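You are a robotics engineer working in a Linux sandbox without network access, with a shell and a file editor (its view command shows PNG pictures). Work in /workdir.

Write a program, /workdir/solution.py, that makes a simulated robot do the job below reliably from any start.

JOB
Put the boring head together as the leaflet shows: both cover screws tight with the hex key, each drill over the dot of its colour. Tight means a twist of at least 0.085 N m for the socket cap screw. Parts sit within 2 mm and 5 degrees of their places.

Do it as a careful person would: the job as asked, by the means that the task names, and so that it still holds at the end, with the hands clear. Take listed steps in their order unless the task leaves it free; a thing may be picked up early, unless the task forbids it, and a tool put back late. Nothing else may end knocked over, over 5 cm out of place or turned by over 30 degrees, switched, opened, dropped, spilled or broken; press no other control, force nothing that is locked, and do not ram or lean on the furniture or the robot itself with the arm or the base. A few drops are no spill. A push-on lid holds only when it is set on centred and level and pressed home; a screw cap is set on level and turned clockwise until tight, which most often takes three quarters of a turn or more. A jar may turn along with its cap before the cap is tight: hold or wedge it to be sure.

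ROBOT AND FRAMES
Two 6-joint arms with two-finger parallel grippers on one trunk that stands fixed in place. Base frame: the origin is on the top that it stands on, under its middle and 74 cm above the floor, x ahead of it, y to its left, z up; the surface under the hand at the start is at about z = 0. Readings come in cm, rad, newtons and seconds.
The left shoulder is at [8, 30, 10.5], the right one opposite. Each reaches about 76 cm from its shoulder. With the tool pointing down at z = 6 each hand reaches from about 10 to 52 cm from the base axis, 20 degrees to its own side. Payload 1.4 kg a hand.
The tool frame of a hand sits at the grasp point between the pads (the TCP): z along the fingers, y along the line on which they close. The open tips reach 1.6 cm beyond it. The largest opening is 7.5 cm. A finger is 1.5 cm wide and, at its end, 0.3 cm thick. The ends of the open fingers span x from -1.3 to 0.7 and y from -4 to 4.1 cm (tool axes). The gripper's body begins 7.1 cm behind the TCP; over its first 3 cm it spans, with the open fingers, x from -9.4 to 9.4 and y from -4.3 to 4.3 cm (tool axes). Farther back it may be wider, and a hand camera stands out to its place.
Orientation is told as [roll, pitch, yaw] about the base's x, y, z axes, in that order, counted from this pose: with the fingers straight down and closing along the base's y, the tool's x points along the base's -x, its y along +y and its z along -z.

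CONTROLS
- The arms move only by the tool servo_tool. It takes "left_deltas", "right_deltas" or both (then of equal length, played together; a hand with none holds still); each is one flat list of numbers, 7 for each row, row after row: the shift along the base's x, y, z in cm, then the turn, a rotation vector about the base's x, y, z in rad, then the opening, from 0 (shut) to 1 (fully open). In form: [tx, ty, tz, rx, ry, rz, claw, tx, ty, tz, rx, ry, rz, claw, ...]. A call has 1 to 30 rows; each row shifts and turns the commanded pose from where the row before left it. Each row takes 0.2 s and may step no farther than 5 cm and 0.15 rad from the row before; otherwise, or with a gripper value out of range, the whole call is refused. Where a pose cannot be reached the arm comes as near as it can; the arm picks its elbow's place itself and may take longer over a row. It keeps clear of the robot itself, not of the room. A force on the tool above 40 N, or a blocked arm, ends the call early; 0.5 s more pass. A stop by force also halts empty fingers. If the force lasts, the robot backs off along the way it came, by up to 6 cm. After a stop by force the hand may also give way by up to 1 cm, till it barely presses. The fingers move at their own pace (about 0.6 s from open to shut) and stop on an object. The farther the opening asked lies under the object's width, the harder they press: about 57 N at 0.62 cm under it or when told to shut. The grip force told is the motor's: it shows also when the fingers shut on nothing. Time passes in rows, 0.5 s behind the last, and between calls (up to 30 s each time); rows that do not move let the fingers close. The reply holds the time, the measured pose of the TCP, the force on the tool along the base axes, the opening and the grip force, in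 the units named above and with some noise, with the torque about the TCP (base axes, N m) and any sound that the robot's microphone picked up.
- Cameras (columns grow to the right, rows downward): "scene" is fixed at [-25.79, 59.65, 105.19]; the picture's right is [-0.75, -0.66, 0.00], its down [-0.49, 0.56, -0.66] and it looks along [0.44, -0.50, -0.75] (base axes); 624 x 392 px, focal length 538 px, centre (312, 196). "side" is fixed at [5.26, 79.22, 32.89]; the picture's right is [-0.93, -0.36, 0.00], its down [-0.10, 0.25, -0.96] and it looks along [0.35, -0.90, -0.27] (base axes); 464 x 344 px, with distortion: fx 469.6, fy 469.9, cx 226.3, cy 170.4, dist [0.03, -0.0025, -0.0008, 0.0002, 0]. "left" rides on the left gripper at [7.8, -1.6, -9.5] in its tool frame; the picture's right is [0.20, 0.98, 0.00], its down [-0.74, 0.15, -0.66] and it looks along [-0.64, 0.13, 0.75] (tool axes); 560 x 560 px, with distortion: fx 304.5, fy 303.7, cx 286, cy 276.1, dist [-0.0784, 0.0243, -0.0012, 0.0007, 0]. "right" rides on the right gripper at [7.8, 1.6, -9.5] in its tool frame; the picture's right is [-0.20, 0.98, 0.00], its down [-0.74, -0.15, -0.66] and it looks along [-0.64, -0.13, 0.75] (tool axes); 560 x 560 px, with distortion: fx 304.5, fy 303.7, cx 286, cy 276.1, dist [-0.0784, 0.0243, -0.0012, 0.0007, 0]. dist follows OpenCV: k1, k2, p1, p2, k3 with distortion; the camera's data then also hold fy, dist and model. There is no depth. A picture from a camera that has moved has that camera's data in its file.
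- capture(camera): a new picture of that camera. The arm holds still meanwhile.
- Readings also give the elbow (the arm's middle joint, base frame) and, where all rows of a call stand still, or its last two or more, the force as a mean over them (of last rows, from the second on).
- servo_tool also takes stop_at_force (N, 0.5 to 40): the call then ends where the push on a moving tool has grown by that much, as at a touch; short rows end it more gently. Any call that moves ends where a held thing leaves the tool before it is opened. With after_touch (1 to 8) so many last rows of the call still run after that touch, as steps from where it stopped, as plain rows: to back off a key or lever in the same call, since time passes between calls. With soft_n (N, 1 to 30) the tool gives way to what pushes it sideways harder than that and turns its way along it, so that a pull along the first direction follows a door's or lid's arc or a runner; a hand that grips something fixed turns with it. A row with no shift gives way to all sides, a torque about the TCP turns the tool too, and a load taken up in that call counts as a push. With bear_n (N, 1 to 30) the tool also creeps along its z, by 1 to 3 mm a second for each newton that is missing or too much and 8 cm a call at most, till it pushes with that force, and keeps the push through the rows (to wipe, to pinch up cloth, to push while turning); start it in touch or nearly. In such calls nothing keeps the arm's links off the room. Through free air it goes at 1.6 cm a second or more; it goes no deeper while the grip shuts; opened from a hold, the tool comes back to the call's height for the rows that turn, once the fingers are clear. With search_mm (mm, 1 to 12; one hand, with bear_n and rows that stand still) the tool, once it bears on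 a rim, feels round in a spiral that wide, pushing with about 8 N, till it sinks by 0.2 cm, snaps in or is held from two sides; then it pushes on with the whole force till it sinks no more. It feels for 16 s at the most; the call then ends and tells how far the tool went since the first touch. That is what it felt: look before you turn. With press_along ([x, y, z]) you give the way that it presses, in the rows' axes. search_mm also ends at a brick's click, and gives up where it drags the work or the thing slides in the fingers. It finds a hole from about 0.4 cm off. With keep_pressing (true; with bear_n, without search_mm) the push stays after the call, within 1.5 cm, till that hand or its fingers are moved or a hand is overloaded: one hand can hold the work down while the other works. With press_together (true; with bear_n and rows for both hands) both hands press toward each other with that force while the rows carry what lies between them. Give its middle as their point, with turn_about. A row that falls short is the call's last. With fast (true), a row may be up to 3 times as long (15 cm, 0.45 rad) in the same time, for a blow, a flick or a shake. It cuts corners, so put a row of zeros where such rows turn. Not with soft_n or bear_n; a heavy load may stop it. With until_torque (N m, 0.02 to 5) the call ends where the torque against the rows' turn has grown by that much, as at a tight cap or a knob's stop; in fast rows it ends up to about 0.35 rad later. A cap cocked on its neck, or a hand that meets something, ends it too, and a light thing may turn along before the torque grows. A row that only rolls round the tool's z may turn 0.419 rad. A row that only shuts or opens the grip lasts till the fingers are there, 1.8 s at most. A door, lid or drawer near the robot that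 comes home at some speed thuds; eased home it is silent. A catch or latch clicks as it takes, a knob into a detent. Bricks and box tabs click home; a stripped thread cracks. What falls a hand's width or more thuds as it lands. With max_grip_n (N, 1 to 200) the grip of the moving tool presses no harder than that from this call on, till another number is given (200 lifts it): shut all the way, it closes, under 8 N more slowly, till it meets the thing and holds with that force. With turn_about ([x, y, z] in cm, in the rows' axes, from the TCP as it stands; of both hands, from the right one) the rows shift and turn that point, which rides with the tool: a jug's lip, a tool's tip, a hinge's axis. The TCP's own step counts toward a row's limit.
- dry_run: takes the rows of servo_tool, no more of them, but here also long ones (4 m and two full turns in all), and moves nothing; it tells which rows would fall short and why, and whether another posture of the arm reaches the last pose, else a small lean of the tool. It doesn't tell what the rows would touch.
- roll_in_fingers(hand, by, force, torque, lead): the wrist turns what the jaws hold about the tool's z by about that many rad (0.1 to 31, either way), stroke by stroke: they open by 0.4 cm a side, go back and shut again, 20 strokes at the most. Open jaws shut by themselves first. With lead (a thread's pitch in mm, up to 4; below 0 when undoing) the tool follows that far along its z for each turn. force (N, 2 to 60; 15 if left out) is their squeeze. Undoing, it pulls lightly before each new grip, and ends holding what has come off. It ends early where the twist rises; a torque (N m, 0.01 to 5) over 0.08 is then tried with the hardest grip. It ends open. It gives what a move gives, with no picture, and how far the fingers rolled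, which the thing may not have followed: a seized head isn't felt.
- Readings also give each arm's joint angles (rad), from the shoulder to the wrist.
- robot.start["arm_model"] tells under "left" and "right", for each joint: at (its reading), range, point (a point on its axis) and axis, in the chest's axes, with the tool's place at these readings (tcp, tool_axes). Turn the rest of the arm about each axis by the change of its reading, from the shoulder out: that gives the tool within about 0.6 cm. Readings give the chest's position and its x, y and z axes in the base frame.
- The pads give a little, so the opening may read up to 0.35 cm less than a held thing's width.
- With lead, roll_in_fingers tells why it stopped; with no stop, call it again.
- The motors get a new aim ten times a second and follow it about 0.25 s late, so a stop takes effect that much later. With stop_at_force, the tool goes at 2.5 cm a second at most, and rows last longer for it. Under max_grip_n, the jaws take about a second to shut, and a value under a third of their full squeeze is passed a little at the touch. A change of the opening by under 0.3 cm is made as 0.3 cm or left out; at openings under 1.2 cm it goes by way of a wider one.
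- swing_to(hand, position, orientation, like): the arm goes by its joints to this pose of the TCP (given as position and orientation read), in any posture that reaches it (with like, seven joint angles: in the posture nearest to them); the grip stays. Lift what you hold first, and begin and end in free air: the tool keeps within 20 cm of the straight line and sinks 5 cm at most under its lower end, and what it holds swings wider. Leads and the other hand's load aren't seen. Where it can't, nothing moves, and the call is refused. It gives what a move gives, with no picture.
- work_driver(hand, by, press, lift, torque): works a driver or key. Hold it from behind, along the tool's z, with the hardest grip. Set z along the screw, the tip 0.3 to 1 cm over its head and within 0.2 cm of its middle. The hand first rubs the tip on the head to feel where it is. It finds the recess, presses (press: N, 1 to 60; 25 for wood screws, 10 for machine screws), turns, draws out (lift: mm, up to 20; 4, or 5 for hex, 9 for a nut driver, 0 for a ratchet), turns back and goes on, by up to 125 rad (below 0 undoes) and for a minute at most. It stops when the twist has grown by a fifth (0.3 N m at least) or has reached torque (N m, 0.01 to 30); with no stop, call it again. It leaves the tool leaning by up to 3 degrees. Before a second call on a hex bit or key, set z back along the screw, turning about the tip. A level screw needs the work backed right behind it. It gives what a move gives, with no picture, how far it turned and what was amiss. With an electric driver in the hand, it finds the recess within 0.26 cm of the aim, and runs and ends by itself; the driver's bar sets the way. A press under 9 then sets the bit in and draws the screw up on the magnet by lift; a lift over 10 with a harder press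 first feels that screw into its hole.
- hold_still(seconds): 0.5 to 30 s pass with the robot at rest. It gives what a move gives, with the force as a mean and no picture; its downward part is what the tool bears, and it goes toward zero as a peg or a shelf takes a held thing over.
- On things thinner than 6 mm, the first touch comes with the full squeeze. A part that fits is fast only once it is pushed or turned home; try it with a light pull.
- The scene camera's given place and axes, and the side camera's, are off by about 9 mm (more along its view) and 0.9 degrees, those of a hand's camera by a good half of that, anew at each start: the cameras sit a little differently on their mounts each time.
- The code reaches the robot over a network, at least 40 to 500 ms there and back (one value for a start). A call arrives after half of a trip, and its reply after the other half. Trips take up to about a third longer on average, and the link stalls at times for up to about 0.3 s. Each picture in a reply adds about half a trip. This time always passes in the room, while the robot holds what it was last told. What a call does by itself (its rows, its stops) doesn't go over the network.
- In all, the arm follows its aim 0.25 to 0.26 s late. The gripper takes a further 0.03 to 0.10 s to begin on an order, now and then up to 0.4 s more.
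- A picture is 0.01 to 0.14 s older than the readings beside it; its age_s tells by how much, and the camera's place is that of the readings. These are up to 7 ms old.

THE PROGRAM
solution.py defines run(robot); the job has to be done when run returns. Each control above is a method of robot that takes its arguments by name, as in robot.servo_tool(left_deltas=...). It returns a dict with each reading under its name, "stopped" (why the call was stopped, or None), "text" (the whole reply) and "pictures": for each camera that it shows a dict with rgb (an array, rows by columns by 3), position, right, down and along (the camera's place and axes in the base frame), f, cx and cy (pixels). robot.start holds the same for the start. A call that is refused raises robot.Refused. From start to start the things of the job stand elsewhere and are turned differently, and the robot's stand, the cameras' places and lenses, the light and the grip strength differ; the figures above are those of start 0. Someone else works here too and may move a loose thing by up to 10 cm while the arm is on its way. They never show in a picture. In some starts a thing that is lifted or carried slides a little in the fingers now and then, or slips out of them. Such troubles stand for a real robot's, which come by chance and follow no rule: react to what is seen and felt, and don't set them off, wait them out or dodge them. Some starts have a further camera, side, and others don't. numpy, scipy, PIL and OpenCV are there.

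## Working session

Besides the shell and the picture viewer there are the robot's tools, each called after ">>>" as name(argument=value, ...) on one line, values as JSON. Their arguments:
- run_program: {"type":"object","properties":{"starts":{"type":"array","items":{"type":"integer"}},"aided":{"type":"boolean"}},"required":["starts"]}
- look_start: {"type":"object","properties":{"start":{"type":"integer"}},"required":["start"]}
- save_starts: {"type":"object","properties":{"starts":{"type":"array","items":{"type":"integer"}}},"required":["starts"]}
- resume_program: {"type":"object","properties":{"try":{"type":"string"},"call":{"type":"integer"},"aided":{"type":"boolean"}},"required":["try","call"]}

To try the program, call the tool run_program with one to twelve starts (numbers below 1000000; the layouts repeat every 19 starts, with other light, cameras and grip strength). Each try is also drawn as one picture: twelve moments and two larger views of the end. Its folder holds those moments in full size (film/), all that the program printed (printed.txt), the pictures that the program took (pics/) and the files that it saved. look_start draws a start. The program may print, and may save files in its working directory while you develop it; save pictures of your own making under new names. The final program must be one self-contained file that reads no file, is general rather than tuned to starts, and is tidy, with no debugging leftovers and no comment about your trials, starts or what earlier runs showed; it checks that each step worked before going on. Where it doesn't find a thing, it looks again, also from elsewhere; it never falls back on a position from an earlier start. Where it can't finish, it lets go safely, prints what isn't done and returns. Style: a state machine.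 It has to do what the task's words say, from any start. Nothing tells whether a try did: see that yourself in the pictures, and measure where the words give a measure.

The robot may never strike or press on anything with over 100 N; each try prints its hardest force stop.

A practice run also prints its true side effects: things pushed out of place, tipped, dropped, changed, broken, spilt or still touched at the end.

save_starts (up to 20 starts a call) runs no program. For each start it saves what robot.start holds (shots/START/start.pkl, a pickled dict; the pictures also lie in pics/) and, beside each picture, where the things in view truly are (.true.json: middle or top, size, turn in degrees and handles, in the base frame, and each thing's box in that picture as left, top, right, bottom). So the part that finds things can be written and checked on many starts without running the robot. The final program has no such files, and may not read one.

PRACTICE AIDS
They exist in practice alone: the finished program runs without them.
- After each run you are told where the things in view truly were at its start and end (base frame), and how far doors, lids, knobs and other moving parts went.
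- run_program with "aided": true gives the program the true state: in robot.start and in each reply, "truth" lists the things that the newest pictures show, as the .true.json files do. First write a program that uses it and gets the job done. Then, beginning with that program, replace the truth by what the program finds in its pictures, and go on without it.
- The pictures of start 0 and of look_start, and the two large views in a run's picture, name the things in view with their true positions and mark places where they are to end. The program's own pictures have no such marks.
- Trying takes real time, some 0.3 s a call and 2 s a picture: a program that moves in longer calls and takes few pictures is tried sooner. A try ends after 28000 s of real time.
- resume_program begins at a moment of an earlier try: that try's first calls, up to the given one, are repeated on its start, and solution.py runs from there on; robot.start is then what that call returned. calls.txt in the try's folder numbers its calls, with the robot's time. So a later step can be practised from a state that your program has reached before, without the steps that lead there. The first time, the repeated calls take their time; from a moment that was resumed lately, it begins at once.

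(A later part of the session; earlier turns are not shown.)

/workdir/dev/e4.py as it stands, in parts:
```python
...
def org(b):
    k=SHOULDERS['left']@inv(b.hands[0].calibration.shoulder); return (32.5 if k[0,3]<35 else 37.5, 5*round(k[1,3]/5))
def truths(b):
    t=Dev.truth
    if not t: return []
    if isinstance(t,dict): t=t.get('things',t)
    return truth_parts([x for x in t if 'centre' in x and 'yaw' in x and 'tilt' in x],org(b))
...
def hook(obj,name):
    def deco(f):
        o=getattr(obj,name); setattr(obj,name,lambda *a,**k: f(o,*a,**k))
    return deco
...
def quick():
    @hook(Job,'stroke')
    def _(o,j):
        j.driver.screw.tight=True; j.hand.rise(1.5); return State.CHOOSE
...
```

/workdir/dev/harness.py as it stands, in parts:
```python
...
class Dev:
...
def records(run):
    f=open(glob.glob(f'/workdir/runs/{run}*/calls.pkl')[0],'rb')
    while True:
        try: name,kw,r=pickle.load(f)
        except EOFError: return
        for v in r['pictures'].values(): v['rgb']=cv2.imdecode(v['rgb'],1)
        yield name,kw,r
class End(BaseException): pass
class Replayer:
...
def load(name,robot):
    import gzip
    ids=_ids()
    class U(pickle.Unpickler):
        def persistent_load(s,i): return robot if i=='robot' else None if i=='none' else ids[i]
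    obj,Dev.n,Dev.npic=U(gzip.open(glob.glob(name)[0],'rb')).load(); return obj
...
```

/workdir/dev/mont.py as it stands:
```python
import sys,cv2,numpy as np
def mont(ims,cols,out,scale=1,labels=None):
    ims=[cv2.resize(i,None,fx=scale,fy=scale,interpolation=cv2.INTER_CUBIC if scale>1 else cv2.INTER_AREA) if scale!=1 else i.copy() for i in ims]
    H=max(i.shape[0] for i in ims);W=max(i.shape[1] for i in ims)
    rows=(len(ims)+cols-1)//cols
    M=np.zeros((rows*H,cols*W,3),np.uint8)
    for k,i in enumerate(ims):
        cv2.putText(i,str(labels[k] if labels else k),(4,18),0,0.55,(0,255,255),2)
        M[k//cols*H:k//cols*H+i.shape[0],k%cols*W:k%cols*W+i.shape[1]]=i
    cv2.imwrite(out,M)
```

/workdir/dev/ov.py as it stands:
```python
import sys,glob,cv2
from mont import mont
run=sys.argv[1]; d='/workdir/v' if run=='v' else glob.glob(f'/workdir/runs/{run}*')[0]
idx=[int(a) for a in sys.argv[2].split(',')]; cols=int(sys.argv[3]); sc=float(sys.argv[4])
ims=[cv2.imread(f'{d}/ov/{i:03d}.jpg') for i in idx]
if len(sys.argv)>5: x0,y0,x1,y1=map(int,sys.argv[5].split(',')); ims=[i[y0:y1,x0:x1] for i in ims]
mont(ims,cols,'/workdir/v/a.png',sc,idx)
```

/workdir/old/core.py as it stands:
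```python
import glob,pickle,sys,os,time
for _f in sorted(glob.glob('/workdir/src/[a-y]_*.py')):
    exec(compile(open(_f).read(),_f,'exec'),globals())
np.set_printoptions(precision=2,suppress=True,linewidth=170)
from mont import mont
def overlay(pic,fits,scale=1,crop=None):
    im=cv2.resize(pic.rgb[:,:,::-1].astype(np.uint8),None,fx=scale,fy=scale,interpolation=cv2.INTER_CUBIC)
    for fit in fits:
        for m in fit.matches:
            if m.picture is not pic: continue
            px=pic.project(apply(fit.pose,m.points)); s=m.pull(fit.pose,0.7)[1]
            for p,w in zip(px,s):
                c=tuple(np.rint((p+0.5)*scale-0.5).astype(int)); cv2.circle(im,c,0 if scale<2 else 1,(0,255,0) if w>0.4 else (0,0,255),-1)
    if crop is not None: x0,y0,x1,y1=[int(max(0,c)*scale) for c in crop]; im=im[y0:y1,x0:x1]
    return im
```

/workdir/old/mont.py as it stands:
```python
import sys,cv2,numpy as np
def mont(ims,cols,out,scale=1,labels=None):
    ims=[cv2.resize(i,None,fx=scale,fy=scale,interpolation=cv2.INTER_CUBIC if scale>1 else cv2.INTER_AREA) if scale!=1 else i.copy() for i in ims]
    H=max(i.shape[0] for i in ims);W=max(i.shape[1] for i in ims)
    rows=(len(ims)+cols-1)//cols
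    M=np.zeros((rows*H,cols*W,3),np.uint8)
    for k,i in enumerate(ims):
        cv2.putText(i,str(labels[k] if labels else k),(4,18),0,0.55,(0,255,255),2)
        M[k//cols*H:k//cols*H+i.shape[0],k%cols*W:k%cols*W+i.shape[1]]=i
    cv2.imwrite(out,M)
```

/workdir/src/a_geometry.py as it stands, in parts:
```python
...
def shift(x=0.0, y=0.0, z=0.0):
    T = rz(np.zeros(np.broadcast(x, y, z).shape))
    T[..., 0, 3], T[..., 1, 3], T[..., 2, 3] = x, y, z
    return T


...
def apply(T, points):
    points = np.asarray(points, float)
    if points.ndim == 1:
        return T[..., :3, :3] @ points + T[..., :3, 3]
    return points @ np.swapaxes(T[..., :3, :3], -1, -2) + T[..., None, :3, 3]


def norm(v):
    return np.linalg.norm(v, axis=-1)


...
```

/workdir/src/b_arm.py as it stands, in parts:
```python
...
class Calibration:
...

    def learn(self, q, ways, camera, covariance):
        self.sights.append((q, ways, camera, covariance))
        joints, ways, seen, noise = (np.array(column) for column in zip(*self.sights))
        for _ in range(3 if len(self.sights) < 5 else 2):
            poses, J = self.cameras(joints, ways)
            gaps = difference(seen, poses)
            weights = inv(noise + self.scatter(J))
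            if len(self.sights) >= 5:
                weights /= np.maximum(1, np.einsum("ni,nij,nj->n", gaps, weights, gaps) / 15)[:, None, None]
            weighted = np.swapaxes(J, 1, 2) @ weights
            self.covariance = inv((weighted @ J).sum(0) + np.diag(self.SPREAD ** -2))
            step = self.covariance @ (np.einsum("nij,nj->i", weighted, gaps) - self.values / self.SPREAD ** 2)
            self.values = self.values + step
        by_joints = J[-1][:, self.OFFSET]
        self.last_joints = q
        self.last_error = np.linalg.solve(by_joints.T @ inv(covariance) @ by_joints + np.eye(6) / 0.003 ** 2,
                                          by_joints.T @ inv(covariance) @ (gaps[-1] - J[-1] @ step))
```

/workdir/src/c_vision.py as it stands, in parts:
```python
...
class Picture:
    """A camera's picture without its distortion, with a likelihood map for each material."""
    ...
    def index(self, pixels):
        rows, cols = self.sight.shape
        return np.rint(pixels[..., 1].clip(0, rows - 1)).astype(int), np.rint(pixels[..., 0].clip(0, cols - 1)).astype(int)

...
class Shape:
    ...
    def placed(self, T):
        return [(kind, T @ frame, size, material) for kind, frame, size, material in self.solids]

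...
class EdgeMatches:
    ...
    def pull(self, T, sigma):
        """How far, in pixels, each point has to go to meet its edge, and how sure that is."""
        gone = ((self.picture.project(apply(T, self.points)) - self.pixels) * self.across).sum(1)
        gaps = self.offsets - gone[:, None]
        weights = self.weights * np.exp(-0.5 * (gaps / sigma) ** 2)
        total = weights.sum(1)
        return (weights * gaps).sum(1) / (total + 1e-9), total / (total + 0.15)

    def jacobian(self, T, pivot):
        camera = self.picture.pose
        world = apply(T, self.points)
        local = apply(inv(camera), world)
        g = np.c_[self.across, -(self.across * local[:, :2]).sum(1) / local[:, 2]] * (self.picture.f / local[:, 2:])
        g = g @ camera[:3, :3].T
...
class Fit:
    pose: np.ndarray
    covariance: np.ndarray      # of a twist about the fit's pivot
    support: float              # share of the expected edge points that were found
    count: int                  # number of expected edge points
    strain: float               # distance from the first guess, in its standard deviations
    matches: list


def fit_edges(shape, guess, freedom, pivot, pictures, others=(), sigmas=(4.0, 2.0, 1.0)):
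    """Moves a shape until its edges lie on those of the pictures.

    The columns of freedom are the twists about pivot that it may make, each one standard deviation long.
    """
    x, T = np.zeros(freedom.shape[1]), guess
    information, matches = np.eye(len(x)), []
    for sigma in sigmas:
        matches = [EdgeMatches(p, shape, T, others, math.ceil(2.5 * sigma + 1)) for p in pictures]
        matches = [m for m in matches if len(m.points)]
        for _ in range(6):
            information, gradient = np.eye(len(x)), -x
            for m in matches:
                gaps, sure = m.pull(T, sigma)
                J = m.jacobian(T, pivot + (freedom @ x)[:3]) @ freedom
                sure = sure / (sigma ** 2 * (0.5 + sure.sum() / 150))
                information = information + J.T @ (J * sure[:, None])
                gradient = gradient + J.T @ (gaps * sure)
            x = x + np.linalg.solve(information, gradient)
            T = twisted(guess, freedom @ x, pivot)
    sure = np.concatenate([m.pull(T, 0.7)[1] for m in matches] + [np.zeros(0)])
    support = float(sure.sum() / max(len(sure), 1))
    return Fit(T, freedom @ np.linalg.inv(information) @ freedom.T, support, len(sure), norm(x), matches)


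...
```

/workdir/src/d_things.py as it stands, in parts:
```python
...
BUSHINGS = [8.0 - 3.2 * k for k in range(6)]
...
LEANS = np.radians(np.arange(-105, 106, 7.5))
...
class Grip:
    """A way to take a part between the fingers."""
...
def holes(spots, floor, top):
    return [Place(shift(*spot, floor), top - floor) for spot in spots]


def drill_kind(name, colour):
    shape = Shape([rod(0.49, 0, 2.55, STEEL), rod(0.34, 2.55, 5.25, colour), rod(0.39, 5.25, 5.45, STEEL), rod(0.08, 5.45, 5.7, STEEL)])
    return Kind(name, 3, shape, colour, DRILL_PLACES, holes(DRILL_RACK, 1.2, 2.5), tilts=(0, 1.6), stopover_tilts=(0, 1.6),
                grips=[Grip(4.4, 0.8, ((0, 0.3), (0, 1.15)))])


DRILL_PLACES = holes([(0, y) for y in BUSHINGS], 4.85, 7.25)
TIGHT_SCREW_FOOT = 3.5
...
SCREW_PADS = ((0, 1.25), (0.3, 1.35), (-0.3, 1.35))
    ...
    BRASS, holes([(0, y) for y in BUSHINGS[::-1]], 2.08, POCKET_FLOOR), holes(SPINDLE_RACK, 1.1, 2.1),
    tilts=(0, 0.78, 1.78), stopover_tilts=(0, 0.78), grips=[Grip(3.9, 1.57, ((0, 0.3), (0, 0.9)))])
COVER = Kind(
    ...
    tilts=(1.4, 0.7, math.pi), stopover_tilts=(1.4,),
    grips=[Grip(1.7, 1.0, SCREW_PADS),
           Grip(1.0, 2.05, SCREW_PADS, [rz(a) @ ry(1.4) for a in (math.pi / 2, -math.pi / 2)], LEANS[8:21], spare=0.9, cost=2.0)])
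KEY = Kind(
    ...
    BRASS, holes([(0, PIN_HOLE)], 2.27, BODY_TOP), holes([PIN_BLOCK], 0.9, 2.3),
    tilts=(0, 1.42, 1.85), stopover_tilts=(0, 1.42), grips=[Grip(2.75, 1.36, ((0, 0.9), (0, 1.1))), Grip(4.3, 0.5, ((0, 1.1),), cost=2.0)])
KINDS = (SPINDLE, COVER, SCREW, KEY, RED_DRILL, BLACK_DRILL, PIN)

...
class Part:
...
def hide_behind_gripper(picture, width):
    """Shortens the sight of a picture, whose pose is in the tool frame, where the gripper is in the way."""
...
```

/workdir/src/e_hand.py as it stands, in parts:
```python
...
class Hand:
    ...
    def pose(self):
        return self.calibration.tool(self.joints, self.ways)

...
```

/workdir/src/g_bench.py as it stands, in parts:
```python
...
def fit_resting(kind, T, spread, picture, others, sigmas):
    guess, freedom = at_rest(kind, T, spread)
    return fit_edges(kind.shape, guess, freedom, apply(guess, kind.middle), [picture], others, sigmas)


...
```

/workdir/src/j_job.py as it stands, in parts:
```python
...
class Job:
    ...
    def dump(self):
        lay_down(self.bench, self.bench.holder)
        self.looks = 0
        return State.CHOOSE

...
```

View /workdir/v/a.png

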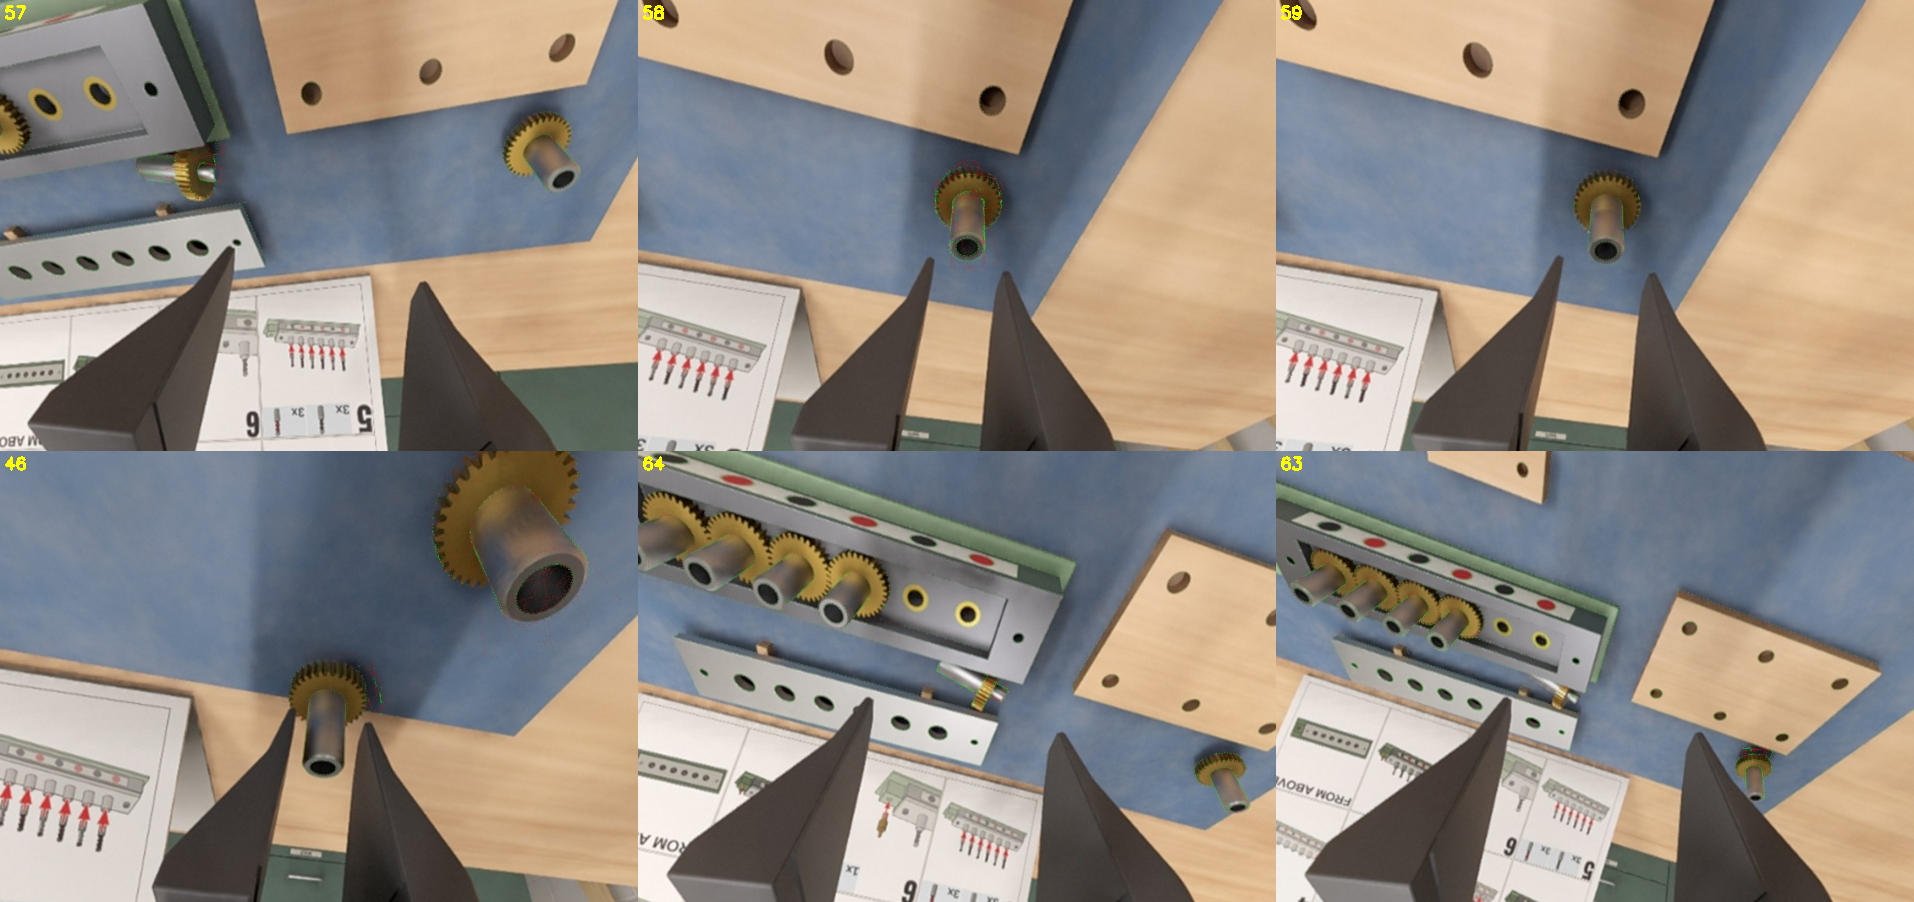

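```bash
cd /workdir/dev; cat >> e4.py <<'EOF'
def pack(parts): return [(p.kind.name,p.pose,None if p.place is None else p.kind.places.index(p.place),p.tight) for p in parts]
@hook(Bench,'look')
def _(o,b,h):
    p=o(b,h)
    with open(Dev.out+'/looks.pkl','ab') as f:
        pickle.dump(dict(n=Dev.n,npic=Dev.npic,hand=h.name,pose=p.pose,trusted=p.trusted,tint=p.tint,mount=h.calibration.mount,width=h.width,org=org(b),
            held=h.held and (h.held.kind.name,h.pose@h.held.pose),parts=pack(b.parts),truth=pack(truths(b)),fixtures=b.fixtures[len(KIT.solids):]),f)
    return p
EOF
cat > rep.py <<'EOF'
from e4 import *
run,last=sys.argv[1],int(sys.argv[2])
quick(); Dev.draw=False; Dev.verbose=int(sys.argv[3]) if len(sys.argv)>3 else 0
Dev.out='/workdir/v/'+run; os.makedirs(Dev.out,exist_ok=True)
if os.path.exists(Dev.out+'/looks.pkl'): os.remove(Dev.out+'/looks.pkl')
@hook(Job,'choose')
def _(o,j):
    if Dev.n>last: raise End('enough')
    return o(j)
try: Job(Replayer(run)).run()
except End as e: print(run,e,Dev.n)
EOF
(python rep.py 028_start1 640; python rep.py 028_start2 650 )2>&1 | tail -n 20 | grep -v Setback &
(python rep.py 028_start4 600;  python rep.py 028_start5 310) 2>&1 | grep -v "Setback\|Not done" ; wait; ls -la ../v/028*/looks.pkl
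```

```text
028_start4 enough 732
028_start1 enough 752
028_start2 enough 651
-rw-r--r-- 1 agent agent  945644 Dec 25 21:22 ../v/028_start1/looks.pkl
-rw-r--r-- 1 agent agent 1012304 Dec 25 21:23 ../v/028_start2/looks.pkl
-rw-r--r-- 1 agent agent  942962 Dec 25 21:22 ../v/028_start4/looks.pkl
-rw-r--r-- 1 agent agent  641537 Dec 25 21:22 ../v/028_start5/looks.pkl
```

```bash
cd /workdir/dev; cat > stock.py <<'EOF'
from e4 import *
Dev.draw=False; Dev.verbose=0
KN={k.name:k for k in KINDS}
def unpack(l): return [Part(KN[n],T,place=None if i is None else KN[n].places[i],tight=t) for n,T,i,t in l]
def looks(run,only=None):
    f=open((glob.glob(f'/workdir/runs/{run}*/looks.pkl')+glob.glob(f'/workdir/v/{run}*/looks.pkl'))[0],'rb'); L={}
    while True:
        try: d=pickle.load(f); L[d['n']]=d
        except EOFError: break
    first=min(L)
    for i,(name,kw,r) in enumerate(records(run)):
        if i>max(L): return
        if i in L and name=='capture' and (only is None or L[i]['npic'] in only):
            d=L[i]; p=Picture(r['pictures'][d['hand']],d['tint']); p.pose=d['mount']; hide_behind_gripper(p,d['width']); p.pose=d['pose']; p.trusted=d['trusted']
            d['parts']=unpack(d['parts']); d['truth']=unpack(d['truth']); d['fixtures']=KIT.solids+d['fixtures']
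            if d['held']: d['fixtures']=d['fixtures']+KN[d['held'][0]].shape.placed(d['held'][1])
            yield p,d
if __name__=='__main__':
  rows=[]; rnd=np.random.default_rng(0)
  for run in sys.argv[2:]:
    for p,d in looks(run):
        if d['held'] or not p.trusted: continue
        for q in d['parts']:
            if q.kind is COVER and q.place: continue
            real=any(t.kind is q.kind and norm(t.middle-q.middle)<1.0 for t in d['truth']) or q.kind is KEY
            oth=d['fixtures']+[s for o in d['parts'] if o is not q for s in o.solids]
            dist=norm(q.middle-p.eye)
            if dist>45: continue
            f=fit_resting(q.kind,q.pose,0.4,p,oth,(4,2,1))
            if f.count>=10: rows.append((q.kind.name,'seat' if q.place else 'real' if real else 'false',f.count,f.support,dist,run,d['npic']))
            if not q.place and real and f.count>=10:
                a=rnd.uniform(0,6.28); f=fit_resting(q.kind,shift(4*math.cos(a),4*math.sin(a))@q.pose,0.4,p,oth,(4,2,1))
                if f.count>=10: rows.append((q.kind.name,'null',f.count,f.support,dist,run,d['npic']))
  pickle.dump(rows,open(sys.argv[1],'wb'))
EOF
cat > stat.py <<'EOF'
import pickle,sys,numpy as np
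rows=sum([pickle.load(open(f,'rb')) for f in sys.argv[1:]],[])
np.set_printoptions(precision=2,suppress=True,linewidth=170)
for k in sorted({r[0] for r in rows}):
    for t in ('real','seat','null','false'):
        s=''
        for lo,hi in ((10,20),(20,50),(50,999)):
            v=[r[3] for r in rows if r[0]==k and r[1]==t and lo<=r[2]<hi]
            s+=f"{len(v):4d} {str(np.percentile(v,[3,20,50] if t in('real','seat') else [50,80,97])) if v else '':18s}"
        print(f'{k:12s}{t:6s}',s)
EOF
mv stat.py stats.py
time (python stock.py /tmp/a.pkl 028_start1 028_start2 & python stock.py /tmp/b.pkl 028_start4 028_start5; wait); python stats.py /tmp/a.pkl /tmp/b.pkl
```

```text
black drill real      9 [0.7  0.76 0.85]    25 [0.65 0.75 0.82]   117 [0.54 0.66 0.74]  
black drill seat      0                      0                      0                   
black drill null      3 [0.83 0.84 0.84]    23 [0.6  0.77 0.84]    99 [0.2  0.34 0.56]  
black drill false     1 [0.37 0.37 0.37]     2 [0.56 0.7  0.77]     9 [0.46 0.62 0.7 ]  
cover       real      3 [0.52 0.61 0.77]     2 [0.77 0.78 0.8 ]   110 [0.79 0.82 0.83]  
cover       seat      0                      0                      0                   
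cover       null      1 [0.48 0.48 0.48]     5 [0.29 0.38 0.38]   105 [0.37 0.49 0.72]  
cover       false     0                      0                      0                   
index pin   real      1 [0.83 0.83 0.83]     6 [0.69 0.76 0.78]    46 [0.54 0.73 0.78]  
index pin   seat      0                      0                      0                   
index pin   null      1 [0.13 0.13 0.13]     4 [0.24 0.42 0.59]    39 [0.19 0.33 0.47]  
index pin   false     0                      0                      0                   
key         real      2 [0.76 0.77 0.78]     5 [0.78 0.79 0.79]    42 [0.33 0.62 0.77]  
key         seat      0                      0                      0                   
key         null      0                      0                     42 [0.22 0.38 0.78]  
key         false     0                      0                      0                   
red drill   real      7 [0.71 0.78 0.84]     9 [0.52 0.6  0.8 ]   119 [0.6  0.66 0.72]  
red drill   seat      0                      0                      0                   
red drill   null      3 [0.75 0.77 0.78]    14 [0.58 0.77 0.84]    98 [0.18 0.29 0.64]  
red drill   false     0                      0                      0                   
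screw       real      7 [0.81 0.85 0.86]    44 [0.64 0.78 0.81]    75 [0.59 0.73 0.79]  
screw       seat      2 [0.81 0.82 0.83]    39 [0.74 0.81 0.83]     0                   
screw       null     11 [0.22 0.51 0.59]    25 [0.27 0.42 0.68]    55 [0.1  0.18 0.33]  
screw       false    18 [0.5  0.63 0.7 ]    35 [0.43 0.56 0.72]     4 [0.11 0.17 0.25]  
spindle     real      4 [0.73 0.76 0.79]     9 [0.59 0.63 0.76]   214 [0.56 0.65 0.71]  
spindle     seat     10 [0.59 0.65 0.81]    47 [0.47 0.69 0.78]   367 [0.64 0.7  0.76]  
spindle     null      2 [0.1  0.13 0.15]    12 [0.24 0.32 0.45]   195 [0.14 0.21 0.37]  
spindle     false     0                      0                      3 [0.14 0.21 0.24]  
real	0m30.659s
user	0m58.250s
sys	0m0.519s
```

```bash
cd /workdir; for s in 1 2 4; do awk '/PLAN put a cover/{f=1} f{print} /RELEASE/{if(f)exit}' runs/028_start$s/log.txt | cut -c1-190 | tail -n +4; echo; done; sed -n '173,192p' runs/028_start2/log.txt | cut -c1-170
```

```text
#277 p63 328s   held True firm s0.78 n347 slid s0.78 [ 0.01 -0.   -0.  ] [-0.1  0.   0. ] [0.09 0.05 7.87] t0.4 h-43 (err [-0.01 -0.05 -0.03] true t0)
#279 p64 330s   held True firm s0.78 n344 slid s0.79 [ 0.01 -0.   -0.01] [ 0. -0.  0.] [-0.01 0.01 7.61] t0.2 h136 (err [-0.01  0.01  0.01] true t0)
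#281 p64 332s     touch [ 0.   -0.    6.55] [0.07 0.00 6.80] t0.3 h160 F[ 2.  -1.   0.6] T[0.   0.1  0.01] w5.35
#282 p64 333s     touch [0.07 0.   5.6 ] [0.12 -0.02 5.83] t0.1 h147 F[-0.1 -0.1 -0.5] T[0.04 0.05 0.04] w5.35
#283 p64 335s     touch [ 0.12 -0.02  4.63] [0.14 0.03 4.85] t0.1 h146 F[ 0.5 -0.5 -0.7] T[0.02 0.07 0.  ] w5.35
#284 p64 336s     touch [0.14 0.03 3.65] [0.14 0.11 4.14] t0.4 h110 F[ 3.5 -2.4  7.9] T[ 0.17  0.11 -0.04] w5.35
#285 p64 337s     touch [0.14 0.11 3.99] [0.17 0.12 4.18] t0.5 h106 F[-4.3  0.4  0.2] T[-0.01 -0.13  0.04] w5.35
#285 p64 337s RELEASE

#248 p60 308s   held True firm s0.78 n327 slid s0.78 [-0.02  0.    0.01] [ 0.1  0.  -0. ] [0.18 0.15 7.96] t0.3 h57 (err [-0.02 -0.05 -0.04] true t0)
#250 p61 309s   held True firm s0.77 n353 slid s0.77 [-0.01  0.01  0.01] [ 0.  0. -0.] [-0.01 0.04 7.70] t0.3 h39 (err [-0.01 -0.06 -0.  ] true t0)
#253 p61 313s     touch [0.   0.   6.55] [-0.01 0.00 6.87] t0.4 h157 F[-0.4  1.4 -0.5] T[-0.01  0.05  0.  ] w5.34
#254 p61 314s     touch [-0.01  0.    5.67] [0.03 0.03 5.97] t0.5 h155 F[ 0.3  0.9 -0.9] T[ 0.02  0.14 -0.02] w5.34
#255 p61 315s     touch [0.03 0.03 4.77] [0.06 0.05 4.97] t0.3 h173 F[ 0.1 -0.1 -0.8] T[0.01 0.1  0.02] w5.34
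#256 p61 316s     touch [0.06 0.05 3.77] [0.06 0.07 4.07] t0.3 h169 F[ 3.3 -2.2  4.6] T[ 0.18  0.21 -0.04] w5.34
#257 p61 317s     touch [0.06 0.07 3.92] [0.09 0.10 4.10] t0.3 h173 F[ 0.2 -1.4  0.4] T[0.13 0.08 0.03] w5.34
#257 p61 317s RELEASE

#212 p52 302s   held True firm s0.77 n270 slid s0.78 [ 0.    0.   -0.01] [-0.   0.1 -0. ] [-0.19 0.05 8.11] t0.4 h-12 (err [ 0.02  0.05 -0.09] true t0)
#214 p53 304s   held True firm s0.77 n271 slid s0.77 [ 0.  0. -0.] [-0.  0.  0.] [-0.11 0.05 7.67] t0.2 h-29 (err [-0.01  0.05 -0.03] true t0)
#216 p53 307s     touch [ 0.   -0.    6.55] [0.01 0.08 6.70] t0.2 h-126 F[-0.3  0.  -0.3] T[0.04 0.03 0.04] w5.35
#217 p53 308s     touch [0.01 0.08 5.5 ] [0.06 0.08 5.59] t0.2 h-127 F[0.7 0.4 0.2] T[-0.02  0.02 -0.01] w5.35
#218 p53 310s     touch [0.06 0.08 4.39] [0.07 0.08 4.55] t0.1 h-123 F[ 0.4 -0.3 -0.1] T[-0.03  0.09  0.02] w5.35
#219 p53 311s     touch [0.07 0.08 3.5 ] [0.08 0.05 4.11] t0.3 h-149 F[ 3.6  2.9 16.5] T[-0.17  0.52  0.02] w5.35
#220 p53 312s     touch [0.08 0.05 3.96] [0.10 0.07 4.20] t0.3 h-149 F[-4.3 -3.7  3.1] T[0.02 0.15 0.01] w5.35
#220 p53 312s RELEASE

#392 p96 517s PLAN tighten the screw at y = 11.2 cm in the head | held key r g8.2 lean-11 c0.1 @[-10.00 1.00 0.90] t0.0 h0 > l g8.2 lean-11 c0.1 @[0.00 11.20 4.00] t0.0 h
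#394 p97 520s   held True firm s0.76 n150 slid s0.76 [-0.   -0.01 -0.01] [-0.1 -0.   0.2] [-10.41 0.98 6.50] t0.8 h11 (no truth)
#397 p98 522s   held True firm s0.76 n148 slid s0.76 [ 0.   -0.01 -0.  ] [-0.   0.   0.2] [-9.93 1.03 2.43] t0.2 h178 (no truth)
#399 p98 525s     touch [-10.    1.    1.4] [-10.00 0.96 1.86] t0.3 h148 F[3.6 4.3 8.9] T[-0.07  0.07  0.04] w1.29
#402 p98 528s     touch [-10.    1.    1.4] [-10.01 0.90 1.82] t0.2 h-180 F[ 3.5  4.8 11. ] T[-0.06  0.09 -0.01] w1.29
#404 p99 529s   held True firm s0.76 n147 slid s0.76 [ 0.01 -0.01 -0.01] [-0.   0.   0.2] [-9.81 1.01 2.60] t0.4 h-131 (no truth)
#406 p99 532s     touch [-9.98  1.1   1.4 ] [-10.10 0.97 1.84] t0.2 h-158 F[ 2.1  3.7 11.6] T[-0.03  0.12 -0.05] w1.29
#408 p99 534s     touch [-10.06   0.92   1.4 ] [-10.17 0.84 1.85] t0.2 h-155 F[ 1.6  2.8 10.5] T[-0.03  0.1  -0.01] w1.29
#411 p99 538s     touch [-9.92  1.    1.4 ] [-9.99 0.88 1.86] t0.3 h10 F[ 1.7  4.7 10.7] T[-0.05  0.02 -0.03] w1.29
#413 p100 538s   held True firm s0.77 n148 slid s0.78 [ 0. -0. -0.] [-0.   0.   0.1] [-9.94 1.16 2.61] t0.2 h-68 (no truth)
#415 p100 541s     touch [-10.05   1.1    1.4 ] [-10.14 0.91 1.85] t0.1 h39 F[ 2.7  4.5 12. ] T[0.   0.08 0.  ] w1.29
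#418 p100 544s     touch [-10.01   0.83   1.4 ] [-10.06 0.76 1.84] t0.3 h-71 F[ 2.4  3.9 11.4] T[-0.04  0.03  0.  ] w1.29
#420 p100 547s     touch [-9.92  1.14  1.4 ] [-9.92 1.09 1.90] t0.3 h-74 F[ 2.3  4.6 10.4] T[-0.04  0.07  0.01] w1.29
#422 p101 548s   held True firm s0.77 n147 slid s0.77 [ 0.   -0.01 -0.  ] [-0.1  0.1  0.1] [-10.05 0.83 2.14] t0.4 h26 (no truth)
#424 p101 550s     touch [-10.12   0.97   1.4 ] [-10.20 0.82 1.87] t0.3 h168 F[2.9 4.2 9. ] T[-0.04  0.1   0.05] w1.29
#426 p101 553s     touch [-9.91  0.88  1.4 ] [-10.08 0.75 1.85] t0.1 h164 F[1.1 3.4 9.2] T[-0.06  0.03  0.  ] w1.29
#429 p101 556s     touch [-10.01   1.23   1.4 ] [-10.10 1.14 1.53] t0.5 h62 F[0.  0.5 2.3] T[-0.04  0.07  0.02] w1.29
#430 p101 557s     touch [-10.1    1.14   0.33] [-10.13 1.11 0.92] t0.1 h29 F[ 2.2  4.9 12.5] T[-0.04  0.05  0.07] w1.29
#431 p101 558s     touch [-10.13   1.11   0.77] [-10.13 1.14 0.97] t0.0 h110 F[-3.3 -6.3  1.1] T[0.07 0.01 0.02] w1.29
#431 p101 558s RELEASE
```

```bash
cd /workdir; ls runs/028_start2 | head -20; cd dev; cat > /tmp/k.py <<'EOF'
from harness import *
for run in ('028_start1','028_start2','028_start4'):
  last=None
  for i,(n,kw,r) in enumerate(records(run)):
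    t=r.get('truth') or []
    if isinstance(t,dict): t=t.get('things',[])
    k=[x for x in t if 'key' in x['name']]
    if i==0: print([ (x['name'],x.get('centre'),x.get('size')) for x in t if 'block' in x['name'] or 'rack' in x['name'] or 'board' in x['name'] or 'tray' in x['name']])
    if k and str(k)!=last: print(run,i,k[0]); last=str(k)
    if i>760: break
EOF
PYTHONPATH=. python /tmp/k.py | cut -c1-400 | head -30
```

```text
calls.pkl
calls.txt
film
film.png
log.txt
ov
pics
printed.txt
s
solution.pyTraceback (most recent call last):
  File "/tmp/k.py", line 1, in <module>
    from harness import *
  File "/workdir/dev/harness.py", line 1, in <module>
    import core, traceback
  File "/workdir/dev/core.py", line 3, in <module>
    exec(compile(open(_f).read(),_f,'exec'),globals())
    ~~~~^^^^^^^^^^^^^^^^^^^^^^^^^^^^^^^^^^^^^^^^^^^^^^
  File "/workdir/src/a_geometry.py", line 7, in <module>
    import cv2
ModuleNotFoundError: No module named 'cv2'
```

```bash
cd /workdir/dev; cp /tmp/k.py k.py; python k.py | cut -c1-400 | head -30; echo $PYTHONPATH
```

```text
[]
[]
[]
```

```bash
cd /workdir/dev; python ov.py 028_start2 98,99,100,101 2 2.0 330,250,800,600
```

```text
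(no output)
```

View /workdir/v/a.png

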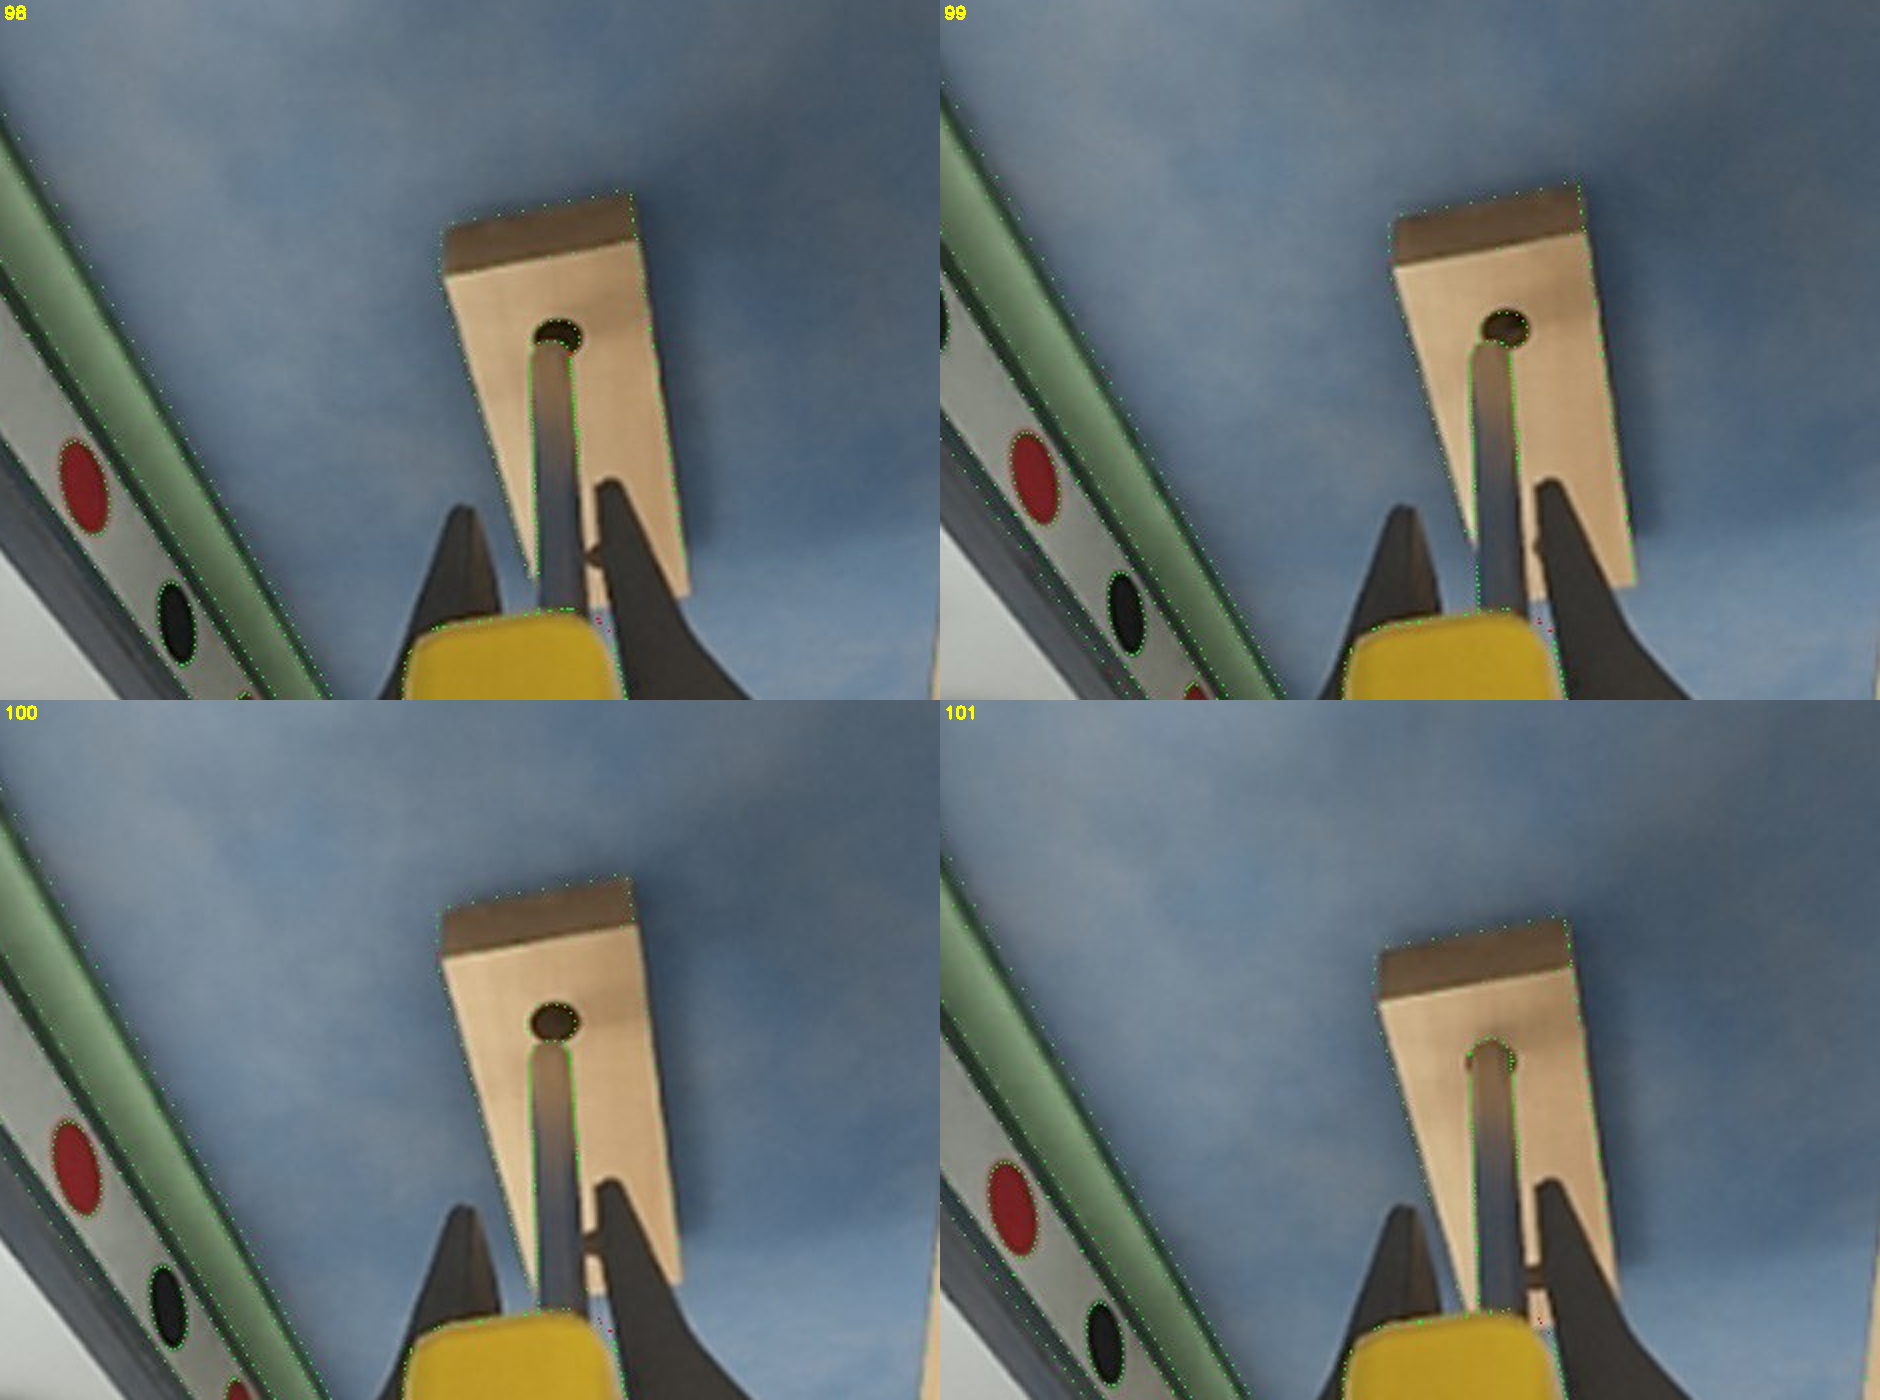

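```bash
cd /workdir; cp -r src old/src_028; python - <<'EOF'
import re
def sub(f,a,b,n=1):
    s=open(f).read(); assert s.count(a)>=1,(f,a); assert n==0 or s.count(a)==n,(f,a,s.count(a)); open(f,'w').write(s.replace(a,b))
V='src/c_vision.py'
sub(V,'''        return (weights * gaps).sum(1) / (total + 1e-9), total / (total + 0.15)
''','''        return (weights * gaps).sum(1) / (total + 1e-9), total / (total + 0.15)

    def found(self, T):
        """How surely each point lies on an edge, allowing for a shape that is a little off from the real thing."""
        slack = 0.025 * self.picture.f / norm(apply(T, self.points) - self.picture.eye)
        return self.pull(T, np.hypot(0.6, slack)[:, None])[1]
''')
sub(V,'''    matches: list

''','''    matches: list

    @property
    def is_good(self):
        return self.count >= 12 and self.support > 0.46 + 0.8 / math.sqrt(self.count)

    @property
    def is_bad(self):
        return self.count >= 30 and self.support < 0.44

''')
sub(V,"[m.pull(T, 0.7)[1] for m in matches]","[m.found(T) for m in matches]")

A='src/b_arm.py'
sub(A,'''    def learn(self, q, ways, camera, covariance):
''','''    def carry_over(self, T):
        """Keeps what was learnt when the kit has slid, so that T takes its old frame to the new one."""
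        self.shoulder = T @ self.shoulder
        self.sights = [(q, ways, T @ camera, covariance) for q, ways, camera, covariance in self.sights]

    def learn(self, q, ways, camera, covariance):
''')

D='src/d_things.py'
sub(D,"holes([(0, y) for y in BUSHINGS], 4.85, 7.25)","holes([(0, y) for y in BUSHINGS], 5.3, 7.3)")
sub(D,'''def drill_kind(name, colour):''','''def by_its_ends(length):
    """The grip for a part that lies along a wall."""
    turns = [rz(a) @ ry(math.pi / 2) for a in (math.pi / 2, -math.pi / 2)]
    return Grip(length / 2, length, ((0, 1.2), (0, 1.42)), turns, LEANS[8:21], spare=0.9, cost=3.0)


def drill_kind(name, colour):''')
sub(D,"grips=[Grip(4.4, 0.8, ((0, 0.3), (0, 1.15)))])","grips=[Grip(4.4, 0.8, ((0, 0.3), (0, 1.15))), Grip(1.8, 0.98, ((0, 1.15),), cost=3.0), by_its_ends(5.7)])")
sub(D,"stopover_tilts=(0, 0.78), grips=[Grip(3.9, 1.57, ((0, 0.3), (0, 0.9)))])","stopover_tilts=(0, 0.78, 1.78),\n    grips=[Grip(3.9, 1.57, ((0, 0.3), (0, 0.9))), Grip(1.46, 3.3, ((0, 1.1),), cost=3.0), by_its_ends(5.17)])")
sub(D,'''    grips=[Grip(1.7, 1.0, SCREW_PADS),
           Grip(1.0, 2.05, SCREW_PADS, [rz(a) @ ry(1.4) for a in (math.pi / 2, -math.pi / 2)], LEANS[8:21], spare=0.9, cost=2.0)])''',
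'''    grips=[Grip(1.7, 1.0, SCREW_PADS), by_its_ends(2.0)])''')
sub(D,"stopover_tilts=(0, 1.42), grips=[Grip(2.75, 1.36, ((0, 0.9), (0, 1.1))), Grip(4.3, 0.5, ((0, 1.1),), cost=2.0)])",
"stopover_tilts=(0, 1.42),\n    grips=[Grip(2.75, 1.36, ((0, 0.9), (0, 1.1))), Grip(4.3, 0.5, ((0, 1.1),), cost=2.0), by_its_ends(4.9)])")
EOF
grep -n "HANDLE_GRIP\|\.grips\|\.spare\|\.opening" src/*.py
```

```text
src/d_things.py:70:        return min(self.width + self.spare, FULL_OPENING)
src/d_things.py:150:HANDLE_GRIP = Grip(8.2, 1.35, ((-1.5, -2.5),), CROSSWISE, (0.2,), spare=2.0)
src/d_things.py:170:    tilts=(1.5,), stopover_tilts=(), grips=[HANDLE_GRIP, Grip(5.5, 0.55, ((0, 1.1),), cost=3.0)], lift=5.8, is_round=False)
src/f_planning.py:82:        balls = hand.balls(self.grip.opening)
src/f_planning.py:124:        self.grasps = [Grasp(hand, grip, grip.holds) for hand in hands for grip in part.kind.grips]
src/g_bench.py:165:                    found.append(self.confirm([(*self.rate(kind, T, 0.3 * kind.grips[0].width + 0.2), kind) for kind in KINDS if kind.colour == colour
src/h_carrying.py:50:    hand.open_to(grip.opening)
src/h_carrying.py:62:        hand.open_to(grip.opening)
src/h_carrying.py:138:    hand.open_to(hand.grip.opening)
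src/h_carrying.py:156:    hand.open_to(FULL_OPENING if kind is COVER else hand.grip.opening + 1.5)
src/i_key.py:27:        strokes = [longest_stroke(grasp.hand, hold, place.pose[:2, 3])[1] * (grasp.grip is HANDLE_GRIP) for hold in grasp.holds]
```

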